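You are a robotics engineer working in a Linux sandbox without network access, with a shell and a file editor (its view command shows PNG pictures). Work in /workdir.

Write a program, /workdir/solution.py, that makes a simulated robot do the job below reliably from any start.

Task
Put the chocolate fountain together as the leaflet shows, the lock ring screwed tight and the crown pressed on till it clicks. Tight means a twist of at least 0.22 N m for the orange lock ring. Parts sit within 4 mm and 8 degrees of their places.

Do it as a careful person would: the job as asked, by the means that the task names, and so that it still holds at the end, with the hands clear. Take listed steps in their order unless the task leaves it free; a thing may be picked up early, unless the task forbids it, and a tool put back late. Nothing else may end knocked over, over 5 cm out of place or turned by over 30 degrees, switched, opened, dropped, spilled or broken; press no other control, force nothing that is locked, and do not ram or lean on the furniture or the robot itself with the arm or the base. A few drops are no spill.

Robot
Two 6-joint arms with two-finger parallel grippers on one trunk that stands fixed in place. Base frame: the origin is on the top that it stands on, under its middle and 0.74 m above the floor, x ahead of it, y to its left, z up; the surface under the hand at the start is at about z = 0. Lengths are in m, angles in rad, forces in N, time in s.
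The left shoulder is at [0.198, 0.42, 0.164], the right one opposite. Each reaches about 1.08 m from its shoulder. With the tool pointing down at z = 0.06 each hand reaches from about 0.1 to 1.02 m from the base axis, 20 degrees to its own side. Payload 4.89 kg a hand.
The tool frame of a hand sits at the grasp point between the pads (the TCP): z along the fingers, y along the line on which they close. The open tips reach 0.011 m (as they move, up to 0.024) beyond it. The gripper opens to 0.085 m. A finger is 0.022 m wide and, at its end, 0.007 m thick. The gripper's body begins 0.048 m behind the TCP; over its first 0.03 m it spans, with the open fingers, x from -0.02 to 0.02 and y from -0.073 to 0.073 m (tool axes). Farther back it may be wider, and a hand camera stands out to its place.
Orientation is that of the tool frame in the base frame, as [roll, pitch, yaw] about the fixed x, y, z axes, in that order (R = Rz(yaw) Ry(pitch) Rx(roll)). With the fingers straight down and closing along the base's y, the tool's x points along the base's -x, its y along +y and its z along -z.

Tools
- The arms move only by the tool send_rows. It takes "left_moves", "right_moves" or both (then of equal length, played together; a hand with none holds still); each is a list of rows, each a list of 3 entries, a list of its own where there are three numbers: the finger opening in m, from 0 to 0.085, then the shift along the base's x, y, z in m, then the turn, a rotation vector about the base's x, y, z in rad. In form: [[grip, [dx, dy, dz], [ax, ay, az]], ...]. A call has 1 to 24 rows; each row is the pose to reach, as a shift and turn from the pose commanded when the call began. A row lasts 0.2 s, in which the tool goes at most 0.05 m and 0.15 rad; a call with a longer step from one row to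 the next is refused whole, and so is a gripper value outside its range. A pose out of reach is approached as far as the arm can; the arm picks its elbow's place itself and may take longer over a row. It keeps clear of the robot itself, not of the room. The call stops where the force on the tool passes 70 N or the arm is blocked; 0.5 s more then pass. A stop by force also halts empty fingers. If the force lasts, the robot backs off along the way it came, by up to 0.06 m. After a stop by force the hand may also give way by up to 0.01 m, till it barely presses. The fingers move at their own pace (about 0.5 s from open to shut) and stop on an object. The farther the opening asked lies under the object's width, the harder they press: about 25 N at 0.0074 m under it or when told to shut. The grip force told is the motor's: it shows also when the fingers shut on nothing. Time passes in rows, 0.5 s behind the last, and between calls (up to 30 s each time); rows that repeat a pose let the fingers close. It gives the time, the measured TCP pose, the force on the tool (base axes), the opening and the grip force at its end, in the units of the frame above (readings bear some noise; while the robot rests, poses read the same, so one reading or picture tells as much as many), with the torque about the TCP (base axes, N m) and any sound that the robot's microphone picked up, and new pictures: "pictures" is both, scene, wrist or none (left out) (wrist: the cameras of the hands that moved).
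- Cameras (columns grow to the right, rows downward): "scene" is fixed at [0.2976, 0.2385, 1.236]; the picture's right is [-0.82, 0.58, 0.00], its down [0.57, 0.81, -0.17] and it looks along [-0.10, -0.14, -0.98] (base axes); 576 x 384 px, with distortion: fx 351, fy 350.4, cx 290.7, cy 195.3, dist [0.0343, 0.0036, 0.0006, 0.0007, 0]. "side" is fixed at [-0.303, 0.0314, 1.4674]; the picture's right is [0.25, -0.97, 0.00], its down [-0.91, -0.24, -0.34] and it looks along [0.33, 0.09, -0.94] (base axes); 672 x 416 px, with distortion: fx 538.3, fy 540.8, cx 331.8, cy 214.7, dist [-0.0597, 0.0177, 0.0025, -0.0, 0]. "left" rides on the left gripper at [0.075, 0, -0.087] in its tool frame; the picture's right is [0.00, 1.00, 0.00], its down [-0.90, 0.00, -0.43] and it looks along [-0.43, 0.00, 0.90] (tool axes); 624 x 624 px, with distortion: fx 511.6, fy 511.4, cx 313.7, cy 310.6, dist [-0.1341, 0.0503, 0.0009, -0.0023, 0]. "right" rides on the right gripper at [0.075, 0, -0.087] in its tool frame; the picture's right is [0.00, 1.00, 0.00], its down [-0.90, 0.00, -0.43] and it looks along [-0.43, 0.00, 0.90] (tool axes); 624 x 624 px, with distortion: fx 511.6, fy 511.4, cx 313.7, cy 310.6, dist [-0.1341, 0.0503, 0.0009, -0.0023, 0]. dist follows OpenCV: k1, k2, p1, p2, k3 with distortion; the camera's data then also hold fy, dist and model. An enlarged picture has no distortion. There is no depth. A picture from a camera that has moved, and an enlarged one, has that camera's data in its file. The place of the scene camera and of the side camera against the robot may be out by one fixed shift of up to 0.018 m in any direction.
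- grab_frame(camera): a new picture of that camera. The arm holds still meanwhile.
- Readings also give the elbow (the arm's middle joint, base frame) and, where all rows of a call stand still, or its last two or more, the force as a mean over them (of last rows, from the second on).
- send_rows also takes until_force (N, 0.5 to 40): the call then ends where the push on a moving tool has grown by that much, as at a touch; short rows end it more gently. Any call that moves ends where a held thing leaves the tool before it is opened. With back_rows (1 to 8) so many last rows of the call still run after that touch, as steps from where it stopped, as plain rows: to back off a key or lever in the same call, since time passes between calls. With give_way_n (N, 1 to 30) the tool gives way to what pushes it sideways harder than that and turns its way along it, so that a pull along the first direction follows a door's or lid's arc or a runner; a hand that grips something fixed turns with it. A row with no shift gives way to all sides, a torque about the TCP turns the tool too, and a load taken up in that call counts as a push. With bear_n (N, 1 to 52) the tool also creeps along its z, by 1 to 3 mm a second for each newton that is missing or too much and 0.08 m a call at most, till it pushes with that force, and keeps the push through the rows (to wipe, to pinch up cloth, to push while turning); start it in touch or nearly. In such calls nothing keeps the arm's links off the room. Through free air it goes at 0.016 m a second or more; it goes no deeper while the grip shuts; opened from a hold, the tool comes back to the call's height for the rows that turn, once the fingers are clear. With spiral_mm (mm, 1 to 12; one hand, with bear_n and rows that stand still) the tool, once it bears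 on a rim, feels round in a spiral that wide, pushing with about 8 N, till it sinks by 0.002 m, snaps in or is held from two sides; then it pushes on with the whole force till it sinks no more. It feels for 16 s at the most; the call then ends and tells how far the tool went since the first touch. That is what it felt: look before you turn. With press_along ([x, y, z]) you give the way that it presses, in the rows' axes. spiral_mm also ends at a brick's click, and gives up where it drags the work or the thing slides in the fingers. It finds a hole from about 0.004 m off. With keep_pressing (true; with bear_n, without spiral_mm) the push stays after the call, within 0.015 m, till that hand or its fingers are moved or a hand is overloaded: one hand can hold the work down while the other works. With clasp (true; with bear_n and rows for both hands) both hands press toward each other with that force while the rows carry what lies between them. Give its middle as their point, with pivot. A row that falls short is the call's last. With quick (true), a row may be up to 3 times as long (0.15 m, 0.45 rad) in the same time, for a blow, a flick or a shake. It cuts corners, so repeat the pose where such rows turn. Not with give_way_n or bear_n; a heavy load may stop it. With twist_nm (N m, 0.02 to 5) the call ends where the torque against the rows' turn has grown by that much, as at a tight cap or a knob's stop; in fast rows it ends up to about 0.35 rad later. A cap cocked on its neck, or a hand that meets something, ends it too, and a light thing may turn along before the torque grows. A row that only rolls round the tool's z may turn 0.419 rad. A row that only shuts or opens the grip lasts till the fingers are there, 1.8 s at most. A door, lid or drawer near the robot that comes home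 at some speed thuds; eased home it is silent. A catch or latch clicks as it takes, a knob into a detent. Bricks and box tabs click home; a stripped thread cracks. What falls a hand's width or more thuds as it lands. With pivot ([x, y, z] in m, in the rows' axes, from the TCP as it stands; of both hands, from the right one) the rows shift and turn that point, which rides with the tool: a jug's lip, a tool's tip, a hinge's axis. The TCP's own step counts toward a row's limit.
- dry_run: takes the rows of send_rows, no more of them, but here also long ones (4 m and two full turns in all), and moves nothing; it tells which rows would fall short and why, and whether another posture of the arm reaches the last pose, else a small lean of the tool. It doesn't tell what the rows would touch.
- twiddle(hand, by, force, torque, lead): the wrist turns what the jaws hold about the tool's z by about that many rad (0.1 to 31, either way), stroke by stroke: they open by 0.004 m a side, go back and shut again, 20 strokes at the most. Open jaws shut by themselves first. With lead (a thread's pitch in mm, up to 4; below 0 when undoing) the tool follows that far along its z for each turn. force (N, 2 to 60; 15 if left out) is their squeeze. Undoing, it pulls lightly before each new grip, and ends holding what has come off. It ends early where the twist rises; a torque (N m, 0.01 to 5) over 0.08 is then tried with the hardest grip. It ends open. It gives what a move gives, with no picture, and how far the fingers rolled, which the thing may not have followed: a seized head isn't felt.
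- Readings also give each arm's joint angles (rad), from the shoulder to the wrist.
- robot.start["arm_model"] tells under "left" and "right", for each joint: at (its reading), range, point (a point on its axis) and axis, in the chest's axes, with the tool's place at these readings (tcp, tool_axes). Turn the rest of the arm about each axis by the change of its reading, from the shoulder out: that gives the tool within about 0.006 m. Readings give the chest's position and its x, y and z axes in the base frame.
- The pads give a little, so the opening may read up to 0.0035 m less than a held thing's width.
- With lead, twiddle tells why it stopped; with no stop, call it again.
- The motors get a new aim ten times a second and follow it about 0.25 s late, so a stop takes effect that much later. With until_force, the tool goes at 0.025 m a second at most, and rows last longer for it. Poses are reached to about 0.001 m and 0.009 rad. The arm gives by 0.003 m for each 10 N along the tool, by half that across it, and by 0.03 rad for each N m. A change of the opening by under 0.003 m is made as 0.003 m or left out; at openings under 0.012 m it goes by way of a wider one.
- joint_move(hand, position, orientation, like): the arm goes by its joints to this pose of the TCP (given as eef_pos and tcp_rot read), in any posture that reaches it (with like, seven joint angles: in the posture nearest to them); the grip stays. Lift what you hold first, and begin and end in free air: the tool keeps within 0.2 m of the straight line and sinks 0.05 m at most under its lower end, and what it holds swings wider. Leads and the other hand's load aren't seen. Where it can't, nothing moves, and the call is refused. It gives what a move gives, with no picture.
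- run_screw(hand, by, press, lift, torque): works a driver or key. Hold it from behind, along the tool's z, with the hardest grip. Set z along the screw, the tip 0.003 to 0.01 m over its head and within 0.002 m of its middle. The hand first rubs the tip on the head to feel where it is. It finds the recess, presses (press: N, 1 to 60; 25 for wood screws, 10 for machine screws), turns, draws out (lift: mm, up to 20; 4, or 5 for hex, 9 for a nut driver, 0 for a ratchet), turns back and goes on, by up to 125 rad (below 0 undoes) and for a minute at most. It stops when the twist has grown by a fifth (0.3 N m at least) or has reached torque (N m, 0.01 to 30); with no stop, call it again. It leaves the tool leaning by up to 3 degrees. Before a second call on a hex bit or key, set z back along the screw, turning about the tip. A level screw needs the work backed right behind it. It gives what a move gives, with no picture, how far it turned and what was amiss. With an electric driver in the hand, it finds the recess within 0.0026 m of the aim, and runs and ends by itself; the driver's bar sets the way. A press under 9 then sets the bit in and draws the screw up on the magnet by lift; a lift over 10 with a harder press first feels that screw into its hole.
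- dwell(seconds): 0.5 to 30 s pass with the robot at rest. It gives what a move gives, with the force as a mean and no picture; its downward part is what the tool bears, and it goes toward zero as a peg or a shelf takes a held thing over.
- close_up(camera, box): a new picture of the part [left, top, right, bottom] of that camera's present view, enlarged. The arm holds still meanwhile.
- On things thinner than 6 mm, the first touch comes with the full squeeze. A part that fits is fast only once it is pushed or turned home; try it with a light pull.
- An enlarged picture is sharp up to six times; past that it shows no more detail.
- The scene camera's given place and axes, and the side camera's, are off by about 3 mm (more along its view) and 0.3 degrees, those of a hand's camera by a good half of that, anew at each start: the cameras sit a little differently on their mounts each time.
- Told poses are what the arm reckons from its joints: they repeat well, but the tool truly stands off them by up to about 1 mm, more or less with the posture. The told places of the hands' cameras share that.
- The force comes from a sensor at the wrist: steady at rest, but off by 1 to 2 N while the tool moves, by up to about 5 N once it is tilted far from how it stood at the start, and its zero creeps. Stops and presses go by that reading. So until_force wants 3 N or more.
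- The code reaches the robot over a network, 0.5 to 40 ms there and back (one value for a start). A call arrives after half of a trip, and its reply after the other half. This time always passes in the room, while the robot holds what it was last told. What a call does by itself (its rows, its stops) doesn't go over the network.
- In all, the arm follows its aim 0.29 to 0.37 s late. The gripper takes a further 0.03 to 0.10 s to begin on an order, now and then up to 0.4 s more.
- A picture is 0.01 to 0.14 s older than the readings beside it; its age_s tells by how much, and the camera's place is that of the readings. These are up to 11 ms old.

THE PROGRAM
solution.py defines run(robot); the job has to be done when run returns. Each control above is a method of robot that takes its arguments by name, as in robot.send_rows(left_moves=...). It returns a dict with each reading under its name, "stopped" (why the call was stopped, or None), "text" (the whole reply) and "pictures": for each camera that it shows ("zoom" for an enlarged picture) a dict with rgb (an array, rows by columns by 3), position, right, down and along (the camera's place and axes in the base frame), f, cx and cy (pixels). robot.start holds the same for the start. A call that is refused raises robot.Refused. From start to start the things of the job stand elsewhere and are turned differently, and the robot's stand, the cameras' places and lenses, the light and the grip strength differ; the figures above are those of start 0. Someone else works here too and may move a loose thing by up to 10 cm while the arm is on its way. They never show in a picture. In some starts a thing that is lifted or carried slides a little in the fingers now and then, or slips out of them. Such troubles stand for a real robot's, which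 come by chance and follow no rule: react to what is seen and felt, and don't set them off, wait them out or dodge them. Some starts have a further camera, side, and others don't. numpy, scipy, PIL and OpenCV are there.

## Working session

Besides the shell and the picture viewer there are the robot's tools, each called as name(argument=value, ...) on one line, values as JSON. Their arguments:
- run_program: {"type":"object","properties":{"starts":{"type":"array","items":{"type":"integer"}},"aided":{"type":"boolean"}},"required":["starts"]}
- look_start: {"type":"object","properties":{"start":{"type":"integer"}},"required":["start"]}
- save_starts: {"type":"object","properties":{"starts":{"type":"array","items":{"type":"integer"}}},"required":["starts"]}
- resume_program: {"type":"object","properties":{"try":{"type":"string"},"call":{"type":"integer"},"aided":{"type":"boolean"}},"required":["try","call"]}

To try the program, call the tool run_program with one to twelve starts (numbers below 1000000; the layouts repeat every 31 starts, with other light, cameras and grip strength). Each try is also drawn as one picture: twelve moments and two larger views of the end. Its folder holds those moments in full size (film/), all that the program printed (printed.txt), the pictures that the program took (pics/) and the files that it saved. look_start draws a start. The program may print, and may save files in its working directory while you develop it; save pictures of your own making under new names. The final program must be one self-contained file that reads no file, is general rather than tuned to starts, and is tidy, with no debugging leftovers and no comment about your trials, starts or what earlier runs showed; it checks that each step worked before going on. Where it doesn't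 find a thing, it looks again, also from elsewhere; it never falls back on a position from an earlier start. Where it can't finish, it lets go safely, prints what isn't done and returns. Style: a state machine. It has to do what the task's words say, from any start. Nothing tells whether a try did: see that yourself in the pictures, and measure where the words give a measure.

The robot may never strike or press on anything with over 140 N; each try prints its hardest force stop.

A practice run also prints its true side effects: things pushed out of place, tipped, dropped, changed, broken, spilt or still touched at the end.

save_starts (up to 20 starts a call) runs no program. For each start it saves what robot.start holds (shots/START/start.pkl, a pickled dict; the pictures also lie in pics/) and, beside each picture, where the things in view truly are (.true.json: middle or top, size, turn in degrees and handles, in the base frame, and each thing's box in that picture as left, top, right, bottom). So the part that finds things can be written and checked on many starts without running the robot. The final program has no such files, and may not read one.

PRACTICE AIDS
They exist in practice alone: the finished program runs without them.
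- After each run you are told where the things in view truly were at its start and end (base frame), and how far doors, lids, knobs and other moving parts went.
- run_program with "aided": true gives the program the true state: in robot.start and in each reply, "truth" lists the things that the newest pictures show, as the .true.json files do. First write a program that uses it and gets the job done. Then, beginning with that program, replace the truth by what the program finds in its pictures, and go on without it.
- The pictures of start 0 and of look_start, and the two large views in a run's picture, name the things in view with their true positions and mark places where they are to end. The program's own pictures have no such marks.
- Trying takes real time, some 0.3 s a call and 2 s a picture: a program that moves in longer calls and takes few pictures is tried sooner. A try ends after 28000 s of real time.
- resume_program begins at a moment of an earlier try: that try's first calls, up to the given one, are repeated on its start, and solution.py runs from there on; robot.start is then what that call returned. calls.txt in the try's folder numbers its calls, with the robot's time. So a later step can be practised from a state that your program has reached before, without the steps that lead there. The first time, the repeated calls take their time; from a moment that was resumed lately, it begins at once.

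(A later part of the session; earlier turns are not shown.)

run_program(starts=[6229,9329,12429,15529,18629,21729,6210,9310,6213,9313,12413,6218])

```text
start 6229: the program ran to its end; ended at 610 s after 218 calls; force stops 0; side effects: none; picture: runs/061_start6229/film.png
truly, at the start (base frame, m): fountain base middle [0.074, 0.172, 0.046], turned 99.0 degrees; fountain basin middle [0.33, 0.457, 0.016], turned 70.0 degrees; white auger middle [0.41, -0.114, 0.082], turned -76.0 degrees; fountain column middle [0.344, 0.062, 0.071], turned 128.0 degrees; large tier middle [0.176, -0.054, 0.018], turned 50.0 degrees; medium tier middle [0.362, -0.259, 0.017], turned 176.0 degrees; small tier middle [0.185, -0.296, 0.015], turned -132.0 degrees; orange lock ring middle [0.149, 0.511, 0.007], turned -171.0 degrees; purple crown middle [0.453, 0.25, 0.012], turned 168.0 degrees; leaflet middle [0.647, 0.204, 0.133], turned -94.0 degrees; drying block middle [0.401, -0.079, 0.015], turned -76.0 degrees; milk pan middle [0.63, -0.41, 0.049], turned -90.0 degrees
truly, at the end (base frame, m): fountain base middle [0.074, 0.172, 0.046], turned 99.0 degrees; fountain basin middle [0.074, 0.172, 0.071], turned -19.0 degrees; white auger middle [0.074, 0.172, 0.134], turned -101.0 degrees; fountain column middle [0.074, 0.172, 0.143], turned 94.0 degrees; large tier middle [0.074, 0.172, 0.121], turned 50.0 degrees; medium tier middle [0.074, 0.172, 0.155], turned 176.0 degrees; small tier middle [0.074, 0.172, 0.184], turned 109.0 degrees; orange lock ring middle [0.074, 0.172, 0.084], turned 52.0 degrees; purple crown middle [0.074, 0.172, 0.216], turned -177.0 degrees; milk pan middle [0.63, -0.41, 0.049], turned -90.0 degrees
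basin: fitted, +0.7 mm from its seat, leaning by 0.1 degrees
lock ring: screwed tight with 0.40 N m, +0.7 mm from its seat, leaning by 0.6 degrees
auger: fitted, +1.0 mm from its seat, leaning by 0.4 degrees
column: fitted, +0.4 mm from its seat, leaning by 0.1 degrees
large tier: fitted, +0.7 mm from its seat, leaning by 0.4 degrees
medium tier: fitted, +1.2 mm from its seat, leaning by 0.4 degrees
small tier: fitted, +0.8 mm from its seat, leaning by 0.4 degrees
crown: clicked home, +1.1 mm from its seat, leaning by 0.4 degrees
The fountain is put together.

start 9329: the program ran to its end; ended at 682 s after 257 calls; force stops 0; side effects: none; picture: runs/061_start9329/film.png
truly, at the start (base frame, m): fountain base middle [0.074, 0.172, 0.046], turned 99.0 degrees; fountain basin middle [0.33, 0.457, 0.016], turned 70.0 degrees; white auger middle [0.41, -0.114, 0.082], turned -76.0 degrees; fountain column middle [0.344, 0.062, 0.071], turned 128.0 degrees; large tier middle [0.176, -0.054, 0.018], turned 50.0 degrees; medium tier middle [0.362, -0.259, 0.017], turned 176.0 degrees; small tier middle [0.185, -0.296, 0.015], turned -132.0 degrees; orange lock ring middle [0.149, 0.511, 0.007], turned -171.0 degrees; purple crown middle [0.453, 0.25, 0.012], turned 168.0 degrees; leaflet middle [0.647, 0.204, 0.133], turned -94.0 degrees; milk pan middle [0.63, -0.41, 0.049], turned -90.0 degrees; drying block middle [0.401, -0.079, 0.015], turned -76.0 degrees
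truly, at the end (base frame, m): fountain base middle [0.073, 0.173, 0.046], turned 92.0 degrees; fountain basin middle [0.074, 0.173, 0.071], turned -26.0 degrees; white auger middle [0.073, 0.172, 0.134], turned -91.0 degrees; fountain column middle [0.073, 0.173, 0.143], turned 100.0 degrees; large tier middle [0.073, 0.173, 0.121], turned 50.0 degrees; medium tier middle [0.073, 0.173, 0.155], turned 176.0 degrees; small tier middle [0.073, 0.173, 0.184], turned 112.0 degrees; orange lock ring middle [0.073, 0.173, 0.084], turned 24.0 degrees; purple crown middle [0.073, 0.173, 0.216], turned -178.0 degrees; milk pan middle [0.63, -0.41, 0.049], turned -90.0 degrees
basin: fitted, +0.1 mm from its seat, leaning by 0.2 degrees
lock ring: it holds a twist of only 0.02 N m
lock ring: screwed tight with 0.42 N m, -0.1 mm from its seat, leaning by 0.4 degrees
auger: fitted, +2.1 mm from its seat, leaning by 0.8 degrees
column: fitted, -0.3 mm from its seat, leaning by 0.1 degrees
large tier: fitted, +2.6 mm from its seat, leaning by 1.5 degrees
medium tier: fitted, +0.3 mm from its seat, leaning by 0.1 degrees
small tier: fitted, +0.5 mm from its seat, leaning by 0.4 degrees
crown: clicked home, +0.1 mm from its seat, leaning by 0.1 degrees
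The fountain is put together.

start 12429: the program ran to its end; ended at 702 s after 252 calls; force stops 0; side effects: none; picture: runs/061_start12429/film.png
truly, at the start (base frame, m): fountain base middle [0.074, 0.172, 0.046], turned 99.0 degrees; fountain basin middle [0.33, 0.457, 0.016], turned 70.0 degrees; white auger middle [0.41, -0.114, 0.082], turned -76.0 degrees; fountain column middle [0.344, 0.062, 0.071], turned 128.0 degrees; large tier middle [0.176, -0.054, 0.018], turned 50.0 degrees; medium tier middle [0.362, -0.259, 0.017], turned 176.0 degrees; small tier middle [0.185, -0.296, 0.015], turned -132.0 degrees; orange lock ring middle [0.149, 0.511, 0.007], turned -171.0 degrees; purple crown middle [0.453, 0.25, 0.012], turned 168.0 degrees; leaflet middle [0.647, 0.204, 0.133], turned -94.0 degrees; milk pan middle [0.63, -0.41, 0.049], turned -90.0 degrees; drying block middle [0.401, -0.079, 0.015], turned -76.0 degrees
truly, at the end (base frame, m): fountain base middle [0.074, 0.173, 0.046], turned 99.0 degrees; fountain basin middle [0.074, 0.173, 0.071], turned -19.0 degrees; white auger middle [0.074, 0.173, 0.134], turned -76.0 degrees; fountain column middle [0.075, 0.173, 0.143], turned 98.0 degrees; large tier middle [0.075, 0.173, 0.121], turned 52.0 degrees; medium tier middle [0.075, 0.173, 0.155], turned 176.0 degrees; small tier middle [0.075, 0.173, 0.184], turned 123.0 degrees; orange lock ring middle [0.074, 0.173, 0.084], turned 49.0 degrees; purple crown middle [0.075, 0.173, 0.216], turned 165.0 degrees; milk pan middle [0.63, -0.41, 0.049], turned -90.0 degrees
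basin: fitted, +0.1 mm from its seat, leaning by 0.1 degrees
lock ring: it stuck 4 mm above its seat
lock ring: screwed tight with 0.35 N m, -0.1 mm from its seat, leaning by 0.3 degrees
auger: fitted, +1.1 mm from its seat, leaning by 0.5 degrees
column: fitted, +1.0 mm from its seat, leaning by 0.2 degrees
large tier: the left arm was stopped: stopped in row 7 (left hand): the held thing left the tool; the commanded pose is now the measured one
large tier: fitted, +0.1 mm from its seat, leaning by 0.3 degrees
medium tier: fitted, +0.4 mm from its seat, leaning by 0.2 degrees
small tier: fitted, -0.3 mm from its seat, leaning by 0.2 degrees
crown: it stuck 11 mm above its seat
crown: clicked home, -0.0 mm from its seat, leaning by 0.2 degrees
The fountain is put together.

start 15529: the program ran to its end; ended at 837 s after 318 calls; force stops 0; side effects: none; picture: runs/061_start15529/film.png
truly, at the start (base frame, m): fountain base middle [0.074, 0.172, 0.046], turned 99.0 degrees; fountain basin middle [0.33, 0.457, 0.016], turned 70.0 degrees; white auger middle [0.41, -0.114, 0.082], turned -76.0 degrees; fountain column middle [0.344, 0.062, 0.071], turned 128.0 degrees; large tier middle [0.176, -0.054, 0.018], turned 50.0 degrees; medium tier middle [0.362, -0.259, 0.017], turned 176.0 degrees; small tier middle [0.185, -0.296, 0.015], turned -132.0 degrees; orange lock ring middle [0.149, 0.511, 0.007], turned -171.0 degrees; purple crown middle [0.453, 0.25, 0.012], turned 168.0 degrees; leaflet middle [0.647, 0.204, 0.133], turned -94.0 degrees; drying block middle [0.401, -0.079, 0.015], turned -76.0 degrees; milk pan middle [0.63, -0.41, 0.049], turned -90.0 degrees
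truly, at the end (base frame, m): fountain base middle [0.074, 0.173, 0.046], turned 96.0 degrees; fountain basin middle [0.074, 0.173, 0.071], turned -21.0 degrees; white auger middle [0.073, 0.173, 0.134], turned -75.0 degrees; fountain column middle [0.073, 0.173, 0.143], turned -156.0 degrees; large tier middle [0.073, 0.173, 0.121], turned 50.0 degrees; medium tier middle [0.073, 0.173, 0.154], turned 176.0 degrees; small tier middle [0.073, 0.173, 0.184], turned 109.0 degrees; orange lock ring middle [0.074, 0.173, 0.084], turned 28.0 degrees; purple crown middle [0.073, 0.173, 0.216], turned -177.0 degrees; milk pan middle [0.63, -0.41, 0.049], turned -90.0 degrees
basin: the left arm was stopped: stopped in row 7 (left hand): the held thing left the tool; the commanded pose is now the measured one
basin: fitted, +0.2 mm from its seat, leaning by 0.1 degrees
lock ring: it holds a twist of only -0.03 N m
lock ring: screwed tight with 0.44 N m, +0.0 mm from its seat, leaning by 0.4 degrees
auger: fitted, +0.6 mm from its seat, leaning by 5.5 degrees
column: the left arm was stopped: stopped in row 7 (left hand): the held thing left the tool; the commanded pose is now the measured one
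column: fitted, +0.0 mm from its seat, leaning by 0.1 degrees
large tier: fitted, +0.5 mm from its seat, leaning by 0.5 degrees
medium tier: fitted, +0.7 mm from its seat, leaning by 0.6 degrees
small tier: fitted, +0.6 mm from its seat, leaning by 0.8 degrees
crown: clicked home, +0.4 mm from its seat, leaning by 0.1 degrees
The fountain is put together.

start 18629: the program ran to its end; ended at 771 s after 275 calls; force stops 0; side effects: none; picture: runs/061_start18629/film.png
truly, at the start (base frame, m): fountain base middle [0.074, 0.172, 0.046], turned 99.0 degrees; fountain basin middle [0.33, 0.457, 0.016], turned 70.0 degrees; white auger middle [0.41, -0.114, 0.082], turned -76.0 degrees; fountain column middle [0.344, 0.062, 0.071], turned 128.0 degrees; large tier middle [0.176, -0.054, 0.018], turned 50.0 degrees; medium tier middle [0.362, -0.259, 0.017], turned 176.0 degrees; small tier middle [0.185, -0.296, 0.015], turned -132.0 degrees; orange lock ring middle [0.149, 0.511, 0.007], turned -171.0 degrees; purple crown middle [0.453, 0.25, 0.012], turned 168.0 degrees; leaflet middle [0.647, 0.204, 0.133], turned -94.0 degrees; drying block middle [0.401, -0.079, 0.015], turned -76.0 degrees; milk pan middle [0.63, -0.41, 0.049], turned -90.0 degrees
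truly, at the end (base frame, m): fountain base middle [0.074, 0.172, 0.046], turned 97.0 degrees; fountain basin middle [0.074, 0.172, 0.071], turned -21.0 degrees; white auger middle [0.074, 0.172, 0.134], turned -17.0 degrees; fountain column middle [0.074, 0.172, 0.143], turned 99.0 degrees; large tier middle [0.074, 0.172, 0.121], turned 50.0 degrees; medium tier middle [0.074, 0.172, 0.155], turned 176.0 degrees; small tier middle [0.074, 0.172, 0.184], turned 109.0 degrees; orange lock ring middle [0.074, 0.172, 0.084], turned 84.0 degrees; purple crown middle [0.074, 0.172, 0.216], turned -178.0 degrees; milk pan middle [0.63, -0.41, 0.049], turned -90.0 degrees
basin: fitted, +0.6 mm from its seat, leaning by 0.2 degrees
lock ring: the right arm finds no way
lock ring: the right arm fell short of its aim
lock ring: screwed tight with 0.44 N m, +0.4 mm from its seat, leaning by 0.1 degrees
auger: it does not sit in its place
auger: it has moved
auger: fitted, -1.9 mm from its seat, leaning by 6.3 degrees
column: fitted, +0.5 mm from its seat, leaning by 0.1 degrees
large tier: fitted, +0.4 mm from its seat, leaning by 0.4 degrees
medium tier: fitted, +0.9 mm from its seat, leaning by 0.2 degrees
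small tier: fitted, +0.3 mm from its seat, leaning by 0.2 degrees
crown: clicked home, +0.3 mm from its seat, leaning by 0.1 degrees
The fountain is put together.

start 21729: the program ran to its end; ended at 726 s after 272 calls; force stops 0; side effects: none; picture: runs/061_start21729/film.png
truly, at the start (base frame, m): fountain base middle [0.074, 0.172, 0.046], turned 99.0 degrees; fountain basin middle [0.33, 0.457, 0.016], turned 70.0 degrees; white auger middle [0.41, -0.114, 0.082], turned -76.0 degrees; fountain column middle [0.344, 0.062, 0.071], turned 128.0 degrees; large tier middle [0.176, -0.054, 0.018], turned 50.0 degrees; medium tier middle [0.362, -0.259, 0.017], turned 176.0 degrees; small tier middle [0.185, -0.296, 0.015], turned -132.0 degrees; orange lock ring middle [0.149, 0.511, 0.007], turned -171.0 degrees; purple crown middle [0.453, 0.25, 0.012], turned 168.0 degrees; leaflet middle [0.647, 0.204, 0.133], turned -94.0 degrees; drying block middle [0.401, -0.079, 0.015], turned -76.0 degrees; milk pan middle [0.63, -0.41, 0.049], turned -90.0 degrees
truly, at the end (base frame, m): fountain base middle [0.074, 0.172, 0.046], turned 99.0 degrees; fountain basin middle [0.075, 0.172, 0.071], turned -20.0 degrees; white auger middle [0.074, 0.172, 0.134], turned -90.0 degrees; fountain column middle [0.074, 0.172, 0.143], turned 98.0 degrees; large tier middle [0.074, 0.172, 0.121], turned 49.0 degrees; medium tier middle [0.074, 0.172, 0.155], turned 176.0 degrees; small tier middle [0.074, 0.172, 0.184], turned 108.0 degrees; orange lock ring middle [0.074, 0.172, 0.084], turned 47.0 degrees; purple crown middle [0.074, 0.172, 0.216], turned -179.0 degrees; milk pan middle [0.63, -0.41, 0.049], turned -90.0 degrees
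basin: fitted, -0.1 mm from its seat, leaning by 0.1 degrees
lock ring: it holds a twist of only 0.33 N m
lock ring: screwed tight with 0.41 N m, -0.0 mm from its seat, leaning by 0.3 degrees
auger: fitted, -0.5 mm from its seat, leaning by 1.2 degrees
column: fitted, +0.3 mm from its seat, leaning by 0.0 degrees
large tier: fitted, +0.1 mm from its seat, leaning by 0.4 degrees
medium tier: fitted, +0.8 mm from its seat, leaning by 0.1 degrees
small tier: fitted, +1.2 mm from its seat, leaning by 0.6 degrees
crown: clicked home, +0.8 mm from its seat, leaning by 0.1 degrees
The fountain is put together.

start 6210: the program ran to its end; ended at 680 s after 259 calls; force stops 0; side effects: none; picture: runs/061_start6210/film.png
truly, at the start (base frame, m): fountain base middle [0.234, 0.23, 0.046], turned 83.0 degrees; fountain basin middle [0.403, 0.582, 0.016], turned -167.0 degrees; white auger middle [0.413, -0.029, 0.082], turned -114.0 degrees; fountain column middle [0.307, 0.387, 0.071], turned -100.0 degrees; large tier middle [0.282, 0.02, 0.018], turned 3.0 degrees; medium tier middle [0.411, -0.186, 0.017], turned -129.0 degrees; small tier middle [0.22, -0.211, 0.015], turned -159.0 degrees; orange lock ring middle [0.231, 0.608, 0.007], turned 116.0 degrees; purple crown middle [0.426, 0.266, 0.012], turned -32.0 degrees; leaflet middle [0.629, 0.126, 0.133], turned -87.0 degrees; drying block middle [0.427, 0.004, 0.015], turned -114.0 degrees; milk pan middle [0.68, -0.31, 0.049], turned -90.0 degrees
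truly, at the end (base frame, m): fountain base middle [0.233, 0.231, 0.046], turned 79.0 degrees; fountain basin middle [0.233, 0.231, 0.071], turned 109.0 degrees; white auger middle [0.233, 0.231, 0.134], turned -85.0 degrees; fountain column middle [0.233, 0.231, 0.143], turned -145.0 degrees; large tier middle [0.233, 0.231, 0.121], turned 18.0 degrees; medium tier middle [0.233, 0.23, 0.154], turned -96.0 degrees; small tier middle [0.233, 0.231, 0.184], turned -114.0 degrees; orange lock ring middle [0.233, 0.231, 0.084], turned 14.0 degrees; purple crown middle [0.233, 0.231, 0.216], turned -17.0 degrees
basin: the fingers met something on their way down
basin: it is not where it was
basin: fitted, +0.2 mm from its seat, leaning by 0.1 degrees
lock ring: it holds a twist of only -0.02 N m
lock ring: screwed tight with 0.45 N m, -0.8 mm from its seat, leaning by 0.4 degrees
auger: fitted, +2.2 mm from its seat, leaning by 0.7 degrees
column: fitted, +0.6 mm from its seat, leaning by 0.4 degrees
large tier: fitted, +0.7 mm from its seat, leaning by 0.7 degrees
medium tier: fitted, +0.9 mm from its seat, leaning by 0.1 degrees
small tier: fitted, +0.4 mm from its seat, leaning by 0.3 degrees
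crown: clicked home, +0.4 mm from its seat, leaning by 0.2 degrees
The fountain is put together.

start 9310: the program ran to its end; ended at 819 s after 306 calls; force stops 0; side effects: none; picture: runs/061_start9310/film.png
truly, at the start (base frame, m): fountain base middle [0.234, 0.23, 0.046], turned 83.0 degrees; fountain basin middle [0.403, 0.582, 0.016], turned -167.0 degrees; white auger middle [0.413, -0.029, 0.082], turned -114.0 degrees; fountain column middle [0.307, 0.387, 0.071], turned -100.0 degrees; large tier middle [0.282, 0.02, 0.018], turned 3.0 degrees; medium tier middle [0.411, -0.186, 0.017], turned -129.0 degrees; small tier middle [0.22, -0.211, 0.015], turned -159.0 degrees; orange lock ring middle [0.231, 0.608, 0.007], turned 116.0 degrees; purple crown middle [0.426, 0.266, 0.012], turned -32.0 degrees; leaflet middle [0.629, 0.126, 0.133], turned -87.0 degrees; drying block middle [0.427, 0.004, 0.015], turned -114.0 degrees; milk pan middle [0.68, -0.31, 0.049], turned -90.0 degrees
truly, at the end (base frame, m): fountain base middle [0.233, 0.23, 0.046], turned 80.0 degrees; fountain basin middle [0.233, 0.231, 0.071], turned 113.0 degrees; white auger middle [0.233, 0.231, 0.134], turned -70.0 degrees; fountain column middle [0.233, 0.23, 0.143], turned -10.0 degrees; large tier middle [0.233, 0.23, 0.121], turned 19.0 degrees; medium tier middle [0.234, 0.23, 0.154], turned -99.0 degrees; small tier middle [0.234, 0.23, 0.184], turned -121.0 degrees; orange lock ring middle [0.233, 0.23, 0.084], turned 7.0 degrees; purple crown middle [0.233, 0.23, 0.216], turned -17.0 degrees
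basin: the fingers met something on their way down
basin: it is not where it was
basin: the left arm was stopped: stopped in row 5 (left hand): the held thing left the tool; the commanded pose is now the measured one
basin: fitted, -0.1 mm from its seat, leaning by 0.1 degrees
lock ring: screwed tight with 0.43 N m, +0.6 mm from its seat, leaning by 0.3 degrees
auger: fitted, +0.2 mm from its seat, leaning by 0.3 degrees
column: the left arm was stopped: stopped in row 5 (left hand): the held thing left the tool; the commanded pose is now the measured one
column: fitted, +0.2 mm from its seat, leaning by 0.3 degrees
large tier: the left arm was stopped: stopped in row 6 (left hand): the held thing left the tool; the commanded pose is now the measured one
large tier: fitted, +0.5 mm from its seat, leaning by 0.2 degrees
medium tier: fitted, +0.3 mm from its seat, leaning by 0.2 degrees
small tier: fitted, +0.4 mm from its seat, leaning by 0.2 degrees
crown: clicked home, +0.2 mm from its seat, leaning by 0.1 degrees
The fountain is put together.

start 6213: the program ran to its end; ended at 636 s after 221 calls; force stops 0; side effects: none; picture: runs/061_start6213/film.png
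truly, at the start (base frame, m): fountain base middle [0.3, 0.128, 0.046], turned 105.0 degrees; fountain basin middle [0.264, 0.531, 0.016], turned -9.0 degrees; white auger middle [0.54, 0.023, 0.082], turned -53.0 degrees; fountain column middle [0.279, 0.306, 0.071], turned -85.0 degrees; large tier middle [0.229, -0.103, 0.018], turned 96.0 degrees; medium tier middle [0.494, -0.271, 0.017], turned -127.0 degrees; small tier middle [0.144, -0.264, 0.015], turned 99.0 degrees; orange lock ring middle [0.122, 0.259, 0.007], turned 116.0 degrees; purple crown middle [0.474, 0.203, 0.012], turned 154.0 degrees; leaflet middle [0.698, 0.025, 0.133], turned -90.0 degrees; drying block middle [0.519, 0.052, 0.015], turned -53.0 degrees; milk pan middle [0.68, -0.41, 0.049], turned -90.0 degrees
truly, at the end (base frame, m): fountain base middle [0.299, 0.129, 0.046], turned 105.0 degrees; fountain basin middle [0.299, 0.129, 0.071], turned -83.0 degrees; white auger middle [0.299, 0.128, 0.134], turned -54.0 degrees; fountain column middle [0.299, 0.129, 0.143], turned -115.0 degrees; large tier middle [0.299, 0.129, 0.121], turned 104.0 degrees; medium tier middle [0.299, 0.129, 0.154], turned -112.0 degrees; small tier middle [0.299, 0.129, 0.184], turned 129.0 degrees; orange lock ring middle [0.299, 0.129, 0.084], turned 109.0 degrees; purple crown middle [0.299, 0.129, 0.216], turned 168.0 degrees
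basin: fitted, -0.5 mm from its seat, leaning by 0.2 degrees
lock ring: screwed tight with 0.36 N m, -1.1 mm from its seat, leaning by 0.9 degrees
auger: fitted, +2.2 mm from its seat, leaning by 0.3 degrees
column: fitted, -0.4 mm from its seat, leaning by 0.2 degrees
large tier: the left arm was stopped: stopped in row 7 (left hand): the held thing left the tool; the commanded pose is now the measured one
large tier: the left arm was stopped: stopped in row 7 (left hand): the held thing left the tool; the commanded pose is now the measured one
large tier: fitted, -0.3 mm from its seat, leaning by 0.3 degrees
medium tier: fitted, -0.3 mm from its seat, leaning by 0.6 degrees
small tier: fitted, +1.0 mm from its seat, leaning by 0.5 degrees
crown: clicked home, +1.4 mm from its seat, leaning by 0.3 degrees
The fountain is put together.

start 9313: the program ran to its end; ended at 643 s after 242 calls; force stops 0; side effects: none; picture: runs/061_start9313/film.png
truly, at the start (base frame, m): fountain base middle [0.3, 0.128, 0.046], turned 105.0 degrees; fountain basin middle [0.264, 0.531, 0.016], turned -9.0 degrees; white auger middle [0.54, 0.023, 0.082], turned -53.0 degrees; fountain column middle [0.279, 0.306, 0.071], turned -85.0 degrees; large tier middle [0.229, -0.103, 0.018], turned 96.0 degrees; medium tier middle [0.494, -0.271, 0.017], turned -127.0 degrees; small tier middle [0.144, -0.264, 0.015], turned 99.0 degrees; orange lock ring middle [0.122, 0.259, 0.007], turned 116.0 degrees; purple crown middle [0.474, 0.203, 0.012], turned 154.0 degrees; leaflet middle [0.698, 0.025, 0.133], turned -90.0 degrees; drying block middle [0.519, 0.052, 0.015], turned -53.0 degrees; milk pan middle [0.68, -0.41, 0.049], turned -90.0 degrees
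truly, at the end (base frame, m): fountain base middle [0.299, 0.128, 0.046], turned 105.0 degrees; fountain basin middle [0.299, 0.128, 0.071], turned -88.0 degrees; white auger middle [0.299, 0.128, 0.134], turned -53.0 degrees; fountain column middle [0.299, 0.128, 0.143], turned -117.0 degrees; large tier middle [0.299, 0.128, 0.121], turned 126.0 degrees; medium tier middle [0.299, 0.128, 0.155], turned -103.0 degrees; small tier middle [0.299, 0.128, 0.184], turned 130.0 degrees; orange lock ring middle [0.299, 0.128, 0.084], turned 104.0 degrees; purple crown middle [0.299, 0.128, 0.216], turned 168.0 degrees
basin: fitted, +0.3 mm from its seat, leaning by 0.2 degrees
lock ring: screwed tight with 0.38 N m, -0.3 mm from its seat, leaning by 0.8 degrees
auger: fitted, -0.2 mm from its seat, leaning by 0.2 degrees
column: the left arm was stopped: stopped in row 7 (left hand): the held thing left the tool; the commanded pose is now the measured one
column: fitted, +0.6 mm from its seat, leaning by 0.2 degrees
large tier: fitted, +0.2 mm from its seat, leaning by 0.6 degrees
medium tier: the left arm was stopped: stopped in row 5 (left hand): the held thing left the tool; the commanded pose is now the measured one
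medium tier: fitted, +0.3 mm from its seat, leaning by 0.2 degrees
small tier: the right arm was stopped: stopped in row 7 (right hand): the held thing left the tool; the commanded pose is now the measured one
small tier: fitted, +1.0 mm from its seat, leaning by 0.7 degrees
crown: clicked home, +1.0 mm from its seat, leaning by 0.4 degrees
The fountain is put together.

start 12413: the program ran to its end; ended at 596 s after 215 calls; force stops 0; side effects: none; picture: runs/061_start12413/film.png
truly, at the start (base frame, m): fountain base middle [0.3, 0.128, 0.046], turned 105.0 degrees; fountain basin middle [0.264, 0.531, 0.016], turned -9.0 degrees; white auger middle [0.54, 0.023, 0.082], turned -53.0 degrees; fountain column middle [0.279, 0.306, 0.071], turned -85.0 degrees; large tier middle [0.229, -0.103, 0.018], turned 96.0 degrees; medium tier middle [0.494, -0.271, 0.017], turned -127.0 degrees; small tier middle [0.144, -0.264, 0.015], turned 99.0 degrees; orange lock ring middle [0.122, 0.259, 0.007], turned 116.0 degrees; purple crown middle [0.474, 0.203, 0.012], turned 154.0 degrees; leaflet middle [0.698, 0.025, 0.133], turned -90.0 degrees; drying block middle [0.519, 0.052, 0.015], turned -53.0 degrees; milk pan middle [0.68, -0.41, 0.049], turned -90.0 degrees
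truly, at the end (base frame, m): fountain base middle [0.3, 0.128, 0.046], turned 105.0 degrees; fountain basin middle [0.299, 0.127, 0.071], turned -85.0 degrees; white auger middle [0.299, 0.128, 0.134], turned -52.0 degrees; fountain column middle [0.299, 0.128, 0.143], turned -115.0 degrees; large tier middle [0.299, 0.128, 0.121], turned 125.0 degrees; medium tier middle [0.299, 0.128, 0.154], turned -112.0 degrees; small tier middle [0.299, 0.128, 0.184], turned 129.0 degrees; orange lock ring middle [0.3, 0.128, 0.084], turned 109.0 degrees; purple crown middle [0.299, 0.128, 0.216], turned 168.0 degrees
basin: fitted, +0.1 mm from its seat, leaning by 0.2 degrees
lock ring: screwed tight with 0.38 N m, -0.3 mm from its seat, leaning by 0.7 degrees
auger: fitted, +0.2 mm from its seat, leaning by 0.1 degrees
column: fitted, +0.6 mm from its seat, leaning by 0.2 degrees
large tier: the left arm was stopped: stopped in row 7 (left hand): the held thing left the tool; the commanded pose is now the measured one
large tier: fitted, +0.3 mm from its seat, leaning by 0.2 degrees
medium tier: fitted, +0.5 mm from its seat, leaning by 0.3 degrees
small tier: fitted, +0.7 mm from its seat, leaning by 0.5 degrees
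crown: clicked home, +1.0 mm from its seat, leaning by 0.3 degrees
The fountain is put together.

start 6218: the program ran to its end; ended at 677 s after 246 calls; force stops 0; side effects: none; picture: runs/061_start6218/film.png
truly, at the start (base frame, m): fountain base middle [0.332, 0.053, 0.046], turned -79.0 degrees; fountain basin middle [0.478, 0.297, 0.016], turned 135.0 degrees; white auger middle [0.483, -0.272, 0.082], turned -79.0 degrees; fountain column middle [0.543, -0.385, 0.019], turned -153.0 degrees; large tier middle [0.327, -0.142, 0.018], turned -101.0 degrees; medium tier middle [0.502, -0.473, 0.017], turned 123.0 degrees; small tier middle [0.118, -0.236, 0.015], turned 81.0 degrees; orange lock ring middle [0.155, 0.088, 0.007], turned 62.0 degrees; purple crown middle [0.148, 0.263, 0.012], turned 150.0 degrees; leaflet middle [0.671, -0.137, 0.133], turned -85.0 degrees; drying block middle [0.475, -0.237, 0.015], turned -79.0 degrees; milk pan middle [0.68, -0.61, 0.049], turned -90.0 degrees
truly, at the end (base frame, m): fountain base middle [0.332, 0.053, 0.046], turned -79.0 degrees; fountain basin middle [0.332, 0.054, 0.071], turned 105.0 degrees; white auger middle [0.332, 0.053, 0.134], turned -33.0 degrees; fountain column middle [0.332, 0.053, 0.143], turned -165.0 degrees; large tier middle [0.331, 0.053, 0.121], turned -101.0 degrees; medium tier middle [0.332, 0.053, 0.154], turned -162.0 degrees; small tier middle [0.332, 0.053, 0.184], turned 81.0 degrees; orange lock ring middle [0.332, 0.053, 0.084], turned 57.0 degrees; purple crown middle [0.332, 0.053, 0.216], turned 135.0 degrees
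basin: fitted, +0.4 mm from its seat, leaning by 0.1 degrees
lock ring: it is not where it was
lock ring: screwed tight with 0.40 N m, +0.1 mm from its seat, leaning by 0.6 degrees
auger: fitted, -0.5 mm from its seat, leaning by 0.1 degrees
column: fitted, +0.4 mm from its seat, leaning by 0.3 degrees
large tier: fitted, +0.4 mm from its seat, leaning by 0.5 degrees
medium tier: fitted, +0.1 mm from its seat, leaning by 0.3 degrees
small tier: fitted, +0.5 mm from its seat, leaning by 0.3 degrees
crown: clicked home, +0.6 mm from its seat, leaning by 0.1 degrees
The fountain is put together.
```

```bash
cd /workdir; grep -c '!!' runs/061_*/log.txt | tr '\n' ' '; echo; for s in 6229 9329 12429 15529 18629 21729; do echo -n "$s: "; grep '== approach' runs/061_start$s/log.txt | sed -E 's/== approach (...).*cpu=[0-9]+ (.)[a-z]* tilt (-?[0-9]+).*spot (.*)/\1 \2\3 \4/; s/ None//' | tr '\n' '|'; echo; done; awk '/PRINT basin: fitted/{f=1} f&&/== inspect lock/{g=1} g&&n++<75' runs/061_start18629/log.txt | grep -v match_fountain | cut -c1-210 | sed 's/ F\[.*g[0-9.]* / /'
```

```text
runs/061_start12413/log.txt:0 runs/061_start12429/log.txt:0 runs/061_start15529/log.txt:0 runs/061_start18629/log.txt:3 runs/061_start21729/log.txt:0 runs/061_start6210/log.txt:0 runs/061_start6213/log.txt:0 runs/061_start6218/log.txt:0 runs/061_start6229/log.txt:0 runs/061_start9310/log.txt:0 runs/061_start9313/log.txt:0 runs/061_start9329/log.txt:0 
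6229: loc l-42 [0.45 0.05 0.  ]|bas l-9|loc l-18|aug l9|col l9|lar l-37|med l-9|sma r-28|cro r-18|
9329: loc l-42 [0.45 0.05 0.  ]|bas l-9|loc l-18|aug l9|col l9|lar l-37|med l-9|sma r-28|cro r-18|
12429: loc l-42 [0.45 0.05 0.  ]|bas l-9|loc l-18|aug l9|col l9|lar l-37|lar l-37|med l-9|sma r-28|cro r-18|
15529: loc l-42 [0.45 0.05 0.  ]|bas l-9|bas l-9|loc l-18|aug l9|col l9|col r-110 [0.35 0.1  0.  ]|col l52 [0.35 0.05 0.  ]|col l9|lar l-37|med l-9|sma r-28|cro r-18|
18629: loc l-42 [0.45 0.1  0.  ]|bas l-9|loc r-28|loc r-28|loc r-28|aug r9|aug l9|aug l9|col l9|lar l-37|med l-9|sma r-28|cro r-18|
21729: loc l-42 [0.45 0.05 0.  ]|bas l-9|loc l-18|aug l0|col l9|lar l-37|med l-9|sma r-28|cro r-18|
== inspect lock ring t=301.9 call=95 cpu=86 
  96 t=306.9  r21 [78,[-4.8,-73.9,65.7]]  -> [74.1,96.2,234.5] [-3.14,0.586,-1.578]  
  97 t=307.7  r1 [78,[0.0,0.0,0.0]] {'pictures': 'wrist'} -> [74.0,96.4,234.4] [-3.14,0.585,-1.58]  
   fit#25 measure_fitted lock ring e=0.84 c=0.69 d=0.55 p=[ 74.4 171.2  82.7] moved=[-0.1 -0.3  5.7] lean=0.5 
== tighten lock ring t=307.7 call=97 cpu=87 
  98 t=312.6  r14 [78,[395.2,-210.9,70.2]]  -> [469.2,-115.1,305.1] [3.08,0.302,-2.639]  
  99 t=316.2  r14 [78,[14.0,-437.6,103.5]]  -> [483.1,-552.4,408.0] [3.138,-0.004,2.529]  
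  100 t=320.3  l17 [78,[-179.7,50.8,-435.2]]  -> [73.6,171.8,166.0] [3.14,0.0,2.093]  
  101 t=321.2  l1 [78,[0.0,0.0,0.0]] {'pictures': 'wrist'} -> [74.6,171.9,165.9] [3.14,0.001,2.094]  
   fit#27 measure_fitted lock ring e=0.85 c=0.81 d=0.38 p=[ 73.8 171.2  83. ] moved=[-0.9 -0.2  6. ] lean=0.2 
  102 t=323.2  l5 [78,[-0.8,-0.6,-40.2]]  -> [73.5,171.3,125.7] [3.14,0.0,2.094]  
  103 t=325.5  l8 [78,[0.3,-0.0,-20.0]] {'until_force': 6} -> [73.7,170.8,105.4] [3.14,0.001,2.094]  
  104 t=397.3 twiddle l  {'hand': 'left','by': 20,'force': 15,'torque': 0.06,'lead': 3.0} -> [73.8,171.8,99.8] [3.141,0.005,2.044] the twist at the wrist rose to th
  105 t=398.6  l2 [50,[0.0,0.0,0.0]]  -> [73.8,171.8,100.0] [-3.141,0.005,2.046]  
  106 t=399.5  l1 [50,[0.0,0.0,0.0]] {'bear_n': 8} -> [73.8,171.8,99.9] [-3.141,0.005,2.032]  
  107 t=400.3  l1 [50,[0.0,0.0,0.0]] {'bear_n': 8} -> [73.8,171.7,99.8] [-3.142,0.005,2.018]  
  108 t=401.2  l1 [50,[0.0,0.0,0.0]] {'bear_n': 8} -> [73.9,171.6,99.8] [-3.14,0.005,1.998]  
  109 t=402.1  l1 [50,[0.0,0.0,0.0]] {'bear_n': 8} -> [74.2,171.1,99.8] [-3.136,0.005,1.976]  
  110 t=402.9  l1 [50,[0.0,0.0,0.0]] {'bear_n': 8} -> [74.2,171.1,99.7] [-3.135,0.009,1.962]  
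  111 t=403.8  l1 [50,[0.0,0.0,0.0]] {'bear_n': 8} -> [74.2,171.0,99.4] [-3.136,0.003,1.936]  
  112 t=404.7  l1 [50,[0.0,0.0,0.0]] {'bear_n': 8} -> [74.1,171.0,99.2] [-3.142,0.008,1.918]  
  113 t=405.5  l1 [50,[0.0,0.0,0.0]] {'bear_n': 8} -> [74.1,170.9,99.0] [-3.14,0.012,1.899]  
  114 t=406.4  l1 [50,[0.0,0.0,0.0]] {'bear_n': 8} -> [74.1,170.8,98.7] [-3.14,0.01,1.873]  
  115 t=407.3  l1 [50,[0.0,0.0,0.0]] {'bear_n': 8} -> [73.7,171.0,98.5] [3.142,0.007,1.854]  
  116 t=408.1  l1 [50,[0.0,0.0,0.0]] {'bear_n': 8} -> [73.8,171.0,98.4] [-3.14,0.008,1.838]  
  117 t=409.0  l1 [50,[0.0,0.0,0.0]] {'bear_n': 8} -> [73.8,170.9,98.3] [-3.14,0.009,1.824]  
  118 t=410.1  l2 [0,[0.0,0.0,0.0]]  -> [73.7,170.9,98.3] [3.141,0.009,1.806]  
  119 t=410.9  l1 [0,[0.0,0.0,0.0]] {'bear_n': 8} -> [73.7,170.9,98.2] [3.14,0.007,1.793]  
  120 t=411.8  l1 [0,[0.0,0.0,0.0]] {'bear_n': 8} -> [73.6,171.0,98.0] [3.14,0.009,1.775]  
  121 t=412.6  l1 [0,[0.0,0.0,0.0]] {'bear_n': 8} -> [73.7,171.1,97.8] [3.14,0.01,1.754]  
  122 t=413.5  l1 [0,[0.0,0.0,0.0]] {'bear_n': 8} -> [73.7,171.2,97.6] [-3.141,0.01,1.738]  
  123 t=414.4  l1 [0,[0.0,0.0,0.0]] {'bear_n': 8} -> [73.6,171.1,97.4] [3.14,0.007,1.717]  
  124 t=415.2  l1 [0,[0.0,0.0,0.0]] {'bear_n': 8} -> [73.4,171.3,97.0] [3.14,0.009,1.696]  
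  125 t=416.1  l1 [0,[0.0,0.0,0.0]] {'bear_n': 8} -> [73.3,171.3,96.8] [3.14,0.012,1.679]  
  126 t=417.0  l1 [0,[0.0,0.0,0.0]] {'bear_n': 8} -> [73.1,171.3,96.6] [3.138,0.009,1.661]  
  127 t=417.9  l1 [0,[0.0,0.0,0.0]] {'bear_n': 8} -> [73.3,171.2,96.6] [3.14,0.009,1.646]  
  128 t=419.5  l2 [78,[0.0,0.0,0.0]]  -> [73.1,171.0,96.4] [-3.142,0.009,1.649]  
  129 t=421.4  l6 [78,[0.0,0.0,60.0]]  -> [73.9,172.1,153.6] [-3.142,0.009,1.625]  
== inspect lock ring t=421.4 call=129 cpu=88 
  130 t=424.1  l10 [78,[-24.5,41.9,113.1]]  -> [49.0,213.1,266.9] [-3.135,0.328,2.1]  
  131 t=425.0  l1 [78,[0.0,0.0,0.0]] {'pictures': 'wrist'} -> [49.1,213.2,266.9] [-3.134,0.326,2.099]  
   fit#29 measure_fitted lock ring e=0.87 c=0.59 d=0.68 p=[ 72.6 171.6  77.4] moved=[-1.2  0.3  0.4] lean=0.1 
PRINT lock ring: screwed tight with 0.44 N m, +0.4 mm from its seat, leaning by 0.1 degrees
== choose lock ring t=425.0 call=131 cpu=89 
  132 t=430.7  l16 [78,[205.2,-92.8,333.8]]  -> [255.0,120.5,601.0] [3.142,-0.002,2.529]  
== approach auger t=430.7 call=132 cpu=90 right tilt 9 gap 0.012 at [ 0.405 -0.117  0.164] spot None
  133 t=434.8  r17 [34,[-78.1,435.1,-158.5]]  -> [404.9,-116.7,249.8] [3.093,0.181,-2.628]  
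  134 t=435.7  r1 [34,[0.0,0.0,0.0]] {'pictures': 'wrist'} -> [404.8,-117.0,250.0] [3.094,0.181,-2.628]  
   fit#30 locate_resting auger e=0.81 c=1.00 d=0.32 p=[ 409.2 -114.8    6. ] moved=[ 1.5 -8.3 -0.1] lean=0.0 
== reach auger t=435.7 call=134 cpu=90 
  135 t=437.7  r5 [34,[1.1,0.3,-53.3]]  -> [406.4,-116.8,196.5] [-3.142,0.157,-2.62]  
  136 t=440.1  r9 [34,[-0.5,0.1,-31.8]] {'until_force': 5} -> [405.7,-116.4,165.0] [-3.142,0.157,-2.62]  
  137 t=441.0  r1 [34,[0.0,0.0,0.0]] {'pictures': 'wrist'} -> [405.8,-116.4,165.1] [-3.142,0.157,-2.62]  
   fit#31 locate_resting auger e=0.69 c=1.00 d=0.32 p=[ 409.5 -114.7    6. ] moved=[0.3 0.1 0. ] lean=0.0 
== grasp auger t=441.0 call=137 cpu=91 
  138 t=442.7  r2 [0,[0.0,0.0,0.0]]  -> [405.8,-116.5,165.1] [3.141,0.157,-2.611]  
  139 t=444.8  r7 [0,[0.0,0.0,35.0]]  -> [405.7,-116.4,199.7] [3.141,0.157,-2.611]  
  140 t=446.5  r5 [0,[0.1,-0.1,50.4]]  -> [405.6,-116.8,250.1] [3.141,0.157,-2.611]  
== carry auger t=446.5 call=140 cpu=91 
  141 t=450.9  r16 [0,[-332.9,284.2,21.0]]  -> [73.0,167.7,271.1] [-3.136,0.154,-1.576]  
== align auger t=450.9 call=141 cpu=91 
  142 t=451.8  r1 [0,[0.0,0.0,0.0]] {'pictures': 'wrist'} -> [72.9,167.4,271.3] [-3.136,0.155,-1.576]  
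   fit#32 measure_hold auger e=0.81 c=0.33 d=0.41 p=[ 73.6 171.7 112.1] moved=[-0.2  0.5 -0.1] lean=0.3 
== insert auger t=451.8 call=142 cpu=92 
  143 t=453.9  r4 [0,[1.0,-0.1,-12.1]]  -> [73.9,167.5,259.3] [3.138,0.155,-1.578]  
  144 t=456.9  r12 [0,[-0.0,-0.2,-37.1]] {'until_force': 5} -> [74.0,167.6,221.8] [3.138,0.155,-1.578]  
  145 t=459.0  r7 [0,[-0.1,-0.3,-5.8]] {'until_force': 4} -> [73.5,167.2,216.9] [-3.138,0.157,-1.576]  
  146 t=460.3  r2 [34,[0.0,0.0,0.0]]  -> [73.6,167.0,215.8] [-3.138,0.157,-1.576]  
  147 t=462.1  r6 [34,[0.0,0.0,60.0]]  -> [73.5,166.7,276.1] [-3.138,0.157,-1.576]  
== inspect auger t=462.1 call=147 cpu=92 
  148 t=464.3  r7 [34,[19.4,-68.4,21.2]]  -> [93.4,98.1,297.4] [-3.14,0.576,-1.307]  
```

```bash
cd /workdir; f=runs/061_start12429/log.txt; grep -B12 -A14 'PRINT lock ring: it stuck' $f | cut -c1-190; echo ......; grep -B12 -A14 'PRINT crown: it stuck' $f | cut -c1-190
```

```text
  71 t=237.2  l7 [0,[0.0,0.0,35.0]]  -> [446.6,48.3,59.7] [-3.134,-0.318,0.52] F[0.3,0.2,-1.2] M[0.03,0.02,-0.04] w0.0528 g31.6  
  72 t=238.9  l5 [0,[0.4,-0.1,50.2]]  -> [446.8,48.6,110.3] [-3.134,-0.318,0.52] F[0.2,0.2,-1.2] M[0.02,-0.01,-0.03] w0.0528 g32.2  
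== carry lock ring t=238.9 call=72 cpu=72 
  73 t=243.3  l17 [0,[-426.1,123.0,56.6]]  -> [20.5,171.9,167.2] [3.14,-0.309,-0.005] F[-0.3,0.2,-1.5] M[0.03,-0.1,-0.04] w0.0528 g31.6  
== align lock ring t=243.3 call=73 cpu=73 
  74 t=244.2  l1 [0,[0.0,0.0,0.0]] {'pictures': 'wrist'} -> [20.6,171.8,167.4] [3.138,-0.309,-0.005] F[-0.2,0.9,-1.8] M[-0.06,-0.09,-0.06] w0.0528 g31.8  
   fit#19 measure_hold lock ring e=0.86 c=1.00 d=0.17 p=[ 23.8 171.7 142.4] moved=[ 0.  -0.  -0.1] lean=0.4 
   fit#20 match_fountain fountain e=0.88 c=0.99 d=0.12 p=[ 74.  171.9  -0.1] moved=[-0.1  0.3 -0.1] lean=0.0 
== insert lock ring t=244.2 call=74 cpu=73 
  75 t=247.1  l10 [0,[50.0,0.2,-42.4]]  -> [71.1,171.5,125.0] [-3.141,-0.316,-0.005] F[0.2,0.2,-1.1] M[0.05,-0.01,-0.01] w0.0528 g30.8  
  76 t=249.1  l6 [0,[-0.5,0.5,-12.0]] {'until_force': 5} -> [70.6,172.4,112.3] [-3.141,-0.316,-0.005] F[0.1,1.0,-1.3] M[-0.08,-0.02,-0.05] w0.0528 g31.3  
  77 t=250.5  l7 [0,[-0.0,-0.4,-5.5]] {'until_force': 4} -> [70.6,172.4,112.1] [-3.141,-0.316,-0.005] F[0.6,0.5,-0.6] M[-0.05,0.05,-0.04] w0.0528 g31.8 stopped in row 5 (left hand): the forc
PRINT lock ring: it stuck 4 mm above its seat
== recover lock ring t=250.5 call=77 cpu=73 
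  78 t=252.0  l4 [0,[0.0,0.0,24.9]]  -> [70.4,172.0,137.1] [-3.141,-0.316,-0.005] F[0.2,0.6,-1.4] M[-0.03,-0.02,-0.04] w0.0528 g31.4  
== carry lock ring t=252.0 call=78 cpu=73 
  79 t=253.8  l4 [0,[-49.8,-0.1,29.9]]  -> [20.3,171.7,166.9] [-3.141,-0.316,-0.005] F[1.2,0.4,-1.2] M[0.0,0.11,-0.04] w0.0528 g31.0  
== align lock ring t=253.8 call=79 cpu=73 
  80 t=254.7  l1 [0,[0.0,0.0,0.0]] {'pictures': 'wrist'} -> [20.4,171.6,166.9] [-3.141,-0.316,-0.005] F[1.1,0.4,-1.2] M[0.0,0.1,-0.04] w0.0528 g31.4  
   fit#21 measure_hold lock ring e=0.89 c=1.00 d=0.21 p=[ 18.9 171.6 145.9] moved=[-4.9  0.1  4. ] lean=1.6 
   fit#22 match_fountain fountain e=0.90 c=0.98 d=0.12 p=[ 74.  172.2  -0.1] moved=[-0.   0.3 -0.1] lean=0.0 
== insert lock ring t=254.7 call=80 cpu=74 
  81 t=257.7  l10 [0,[55.6,0.6,-45.9]]  -> [76.1,172.4,120.9] [3.14,-0.295,0.002] F[-0.3,0.9,-1.5] M[-0.08,-0.08,-0.05] w0.0528 g31.9  
  82 t=259.4  l5 [0,[-0.1,-0.2,-11.9]] {'until_force': 5} -> [76.6,172.1,109.1] [3.14,-0.286,-0.005] F[-0.3,0.4,-1.0] M[0.01,-0.07,-0.03] w0.0528 g31.2  
  83 t=261.6  l8 [0,[-0.6,0.1,-6.3]] {'until_force': 4} -> [76.1,171.9,103.6] [3.141,-0.286,-0.007] F[-0.1,0.2,-0.7] M[0.01,-0.05,-0.02] w0.0528 g31.6 stopped in row 8 (left hand): the force
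  84 t=262.9  l2 [78,[0.0,0.0,0.0]]  -> [76.2,171.9,103.5] [3.141,-0.286,-0.005] F[-0.5,0.5,-1.2] M[-0.02,-0.08,-0.03] w0.078 g0.0  
  85 t=264.9  l6 [78,[0.0,0.0,60.0]]  -> [75.8,172.2,164.3] [3.14,-0.286,-0.005] F[0.4,0.7,-1.0] M[-0.03,0.02,-0.06] w0.078 g0.0  
......
  229 t=650.7  r2 [0,[0.0,0.0,0.0]]  -> [453.9,245.1,28.4] [3.14,-0.316,1.571] F[-0.2,-1.2,2.9] M[0.13,0.06,0.01] w0.0403 g31.4  
  230 t=652.8  r7 [0,[0.0,0.0,35.0]]  -> [453.6,245.7,62.9] [3.14,-0.316,1.571] F[-0.6,-1.1,-0.4] M[0.17,-0.08,-0.04] w0.04 g31.9  
  231 t=654.5  r5 [0,[0.3,-0.6,50.5]]  -> [453.9,244.8,113.4] [3.14,-0.316,1.573] F[-0.2,-1.1,-0.1] M[0.14,-0.03,-0.02] w0.04 g31.9  
== carry crown t=654.5 call=231 cpu=107 
  232 t=657.9  r12 [0,[-369.4,-105.4,149.0]]  -> [85.0,139.4,262.1] [3.138,-0.314,1.827] F[-0.6,-1.2,-0.1] M[0.15,-0.06,-0.04] w0.0397 g32.0  
== align crown t=657.9 call=232 cpu=107 
  233 t=658.8  r1 [0,[0.0,0.0,0.0]] {'pictures': 'wrist'} -> [85.1,139.5,262.2] [3.138,-0.314,1.827] F[-0.2,-1.5,0.2] M[0.18,-0.01,-0.04] w0.0397 g31.7  
   fit#72 measure_hold crown e=0.85 c=0.51 d=0.44 p=[ 88.3 143.6 234.5] moved=[4.  0.3 0.7] lean=9.8 
   fit#73 match_fountain fountain e=0.74 c=0.63 d=0.21 p=[ 75.3 171.5  -0.4] moved=[-0.4 -0.6 -0.4] lean=0.0 
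== insert crown t=658.8 call=233 cpu=108 
  234 t=661.6  r8 [0,[-8.3,29.1,-12.2]]  -> [76.3,168.5,250.8] [-2.96,-0.316,1.775] F[0.0,-1.1,0.7] M[0.11,0.0,-0.04] w0.0391 g31.7  
  235 t=663.3  r6 [0,[0.5,0.1,-13.8]] {'until_force': 5} -> [76.6,168.5,243.0] [-2.967,-0.306,1.777] F[-0.6,-0.7,1.4] M[0.04,-0.02,-0.02] w0.0391 g31.7 stopped in row 6 (right hand): the for
PRINT crown: it stuck 11 mm above its seat
== recover crown t=663.3 call=235 cpu=108 
  236 t=664.8  r4 [0,[0.0,0.0,19.0]]  -> [76.6,168.6,262.0] [-2.967,-0.306,1.777] F[0.3,-1.1,0.0] M[0.11,0.06,-0.04] w0.0391 g31.8  
== carry crown t=664.8 call=236 cpu=108 
  237 t=666.7  r5 [0,[-0.6,-29.9,0.0]]  -> [76.5,138.6,261.8] [-2.965,-0.309,1.511] F[0.5,-0.9,0.1] M[0.1,0.09,-0.01] w0.0391 g31.7  
== align crown t=666.7 call=237 cpu=108 
  238 t=667.6  r1 [0,[0.0,0.0,0.0]] {'pictures': 'wrist'} -> [76.4,138.5,261.8] [-2.965,-0.309,1.51] F[0.5,-1.0,0.0] M[0.11,0.1,0.0] w0.0391 g31.7  
   fit#74 measure_hold crown e=0.56 c=0.44 d=0.46 p=[ 75.5 141.8 233.8] moved=[-0.2  0.2  0. ] lean=0.5 
   fit#75 match_fountain fountain e=0.73 c=0.58 d=0.21 p=[ 75.  171.5  -0.4] moved=[-0.4  0.1 -0.4] lean=0.0 
== insert crown t=667.6 call=238 cpu=108 
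  239 t=669.9  r6 [0,[-0.8,29.7,-11.8]]  -> [75.4,168.8,250.5] [-2.973,-0.318,1.513] F[-0.5,-0.5,0.2] M[0.05,-0.05,-0.03] w0.0391 g31.7  
  240 t=671.9  r6 [0,[0.2,-0.6,-13.5]] {'until_force': 5} -> [75.6,167.8,236.8] [-2.974,-0.309,1.513] F[-0.6,-1.4,0.5] M[0.1,-0.04,-0.03] w0.0391 g31.9  
  241 t=674.6  r10 [0,[0.0,0.4,-8.8]] {'until_force': 12} -> [75.4,168.3,233.5] [-2.971,-0.311,1.513] F[-0.9,-3.1,11.9] M[-0.01,0.12,0.0] w0.0391 g31.9  
  242 t=677.9  r13 [0,[0.2,-0.1,-12.5]] {'until_force': 20} -> [75.7,169.1,228.1] [-2.971,-0.324,1.513] F[-2.5,-2.6,26.7] M[0.1,0.11,-0.04] w0.0397 g31.6  {'heard': 'snap'}
  243 t=680.0  r2 [65,[0.0,0.0,0.0]]  -> [75.6,169.1,228.1] [-2.971,-0.324,1.513] F[-0.8,-1.0,0.2] M[0.11,-0.08,-0.05] w0.0653 g0.0  
```

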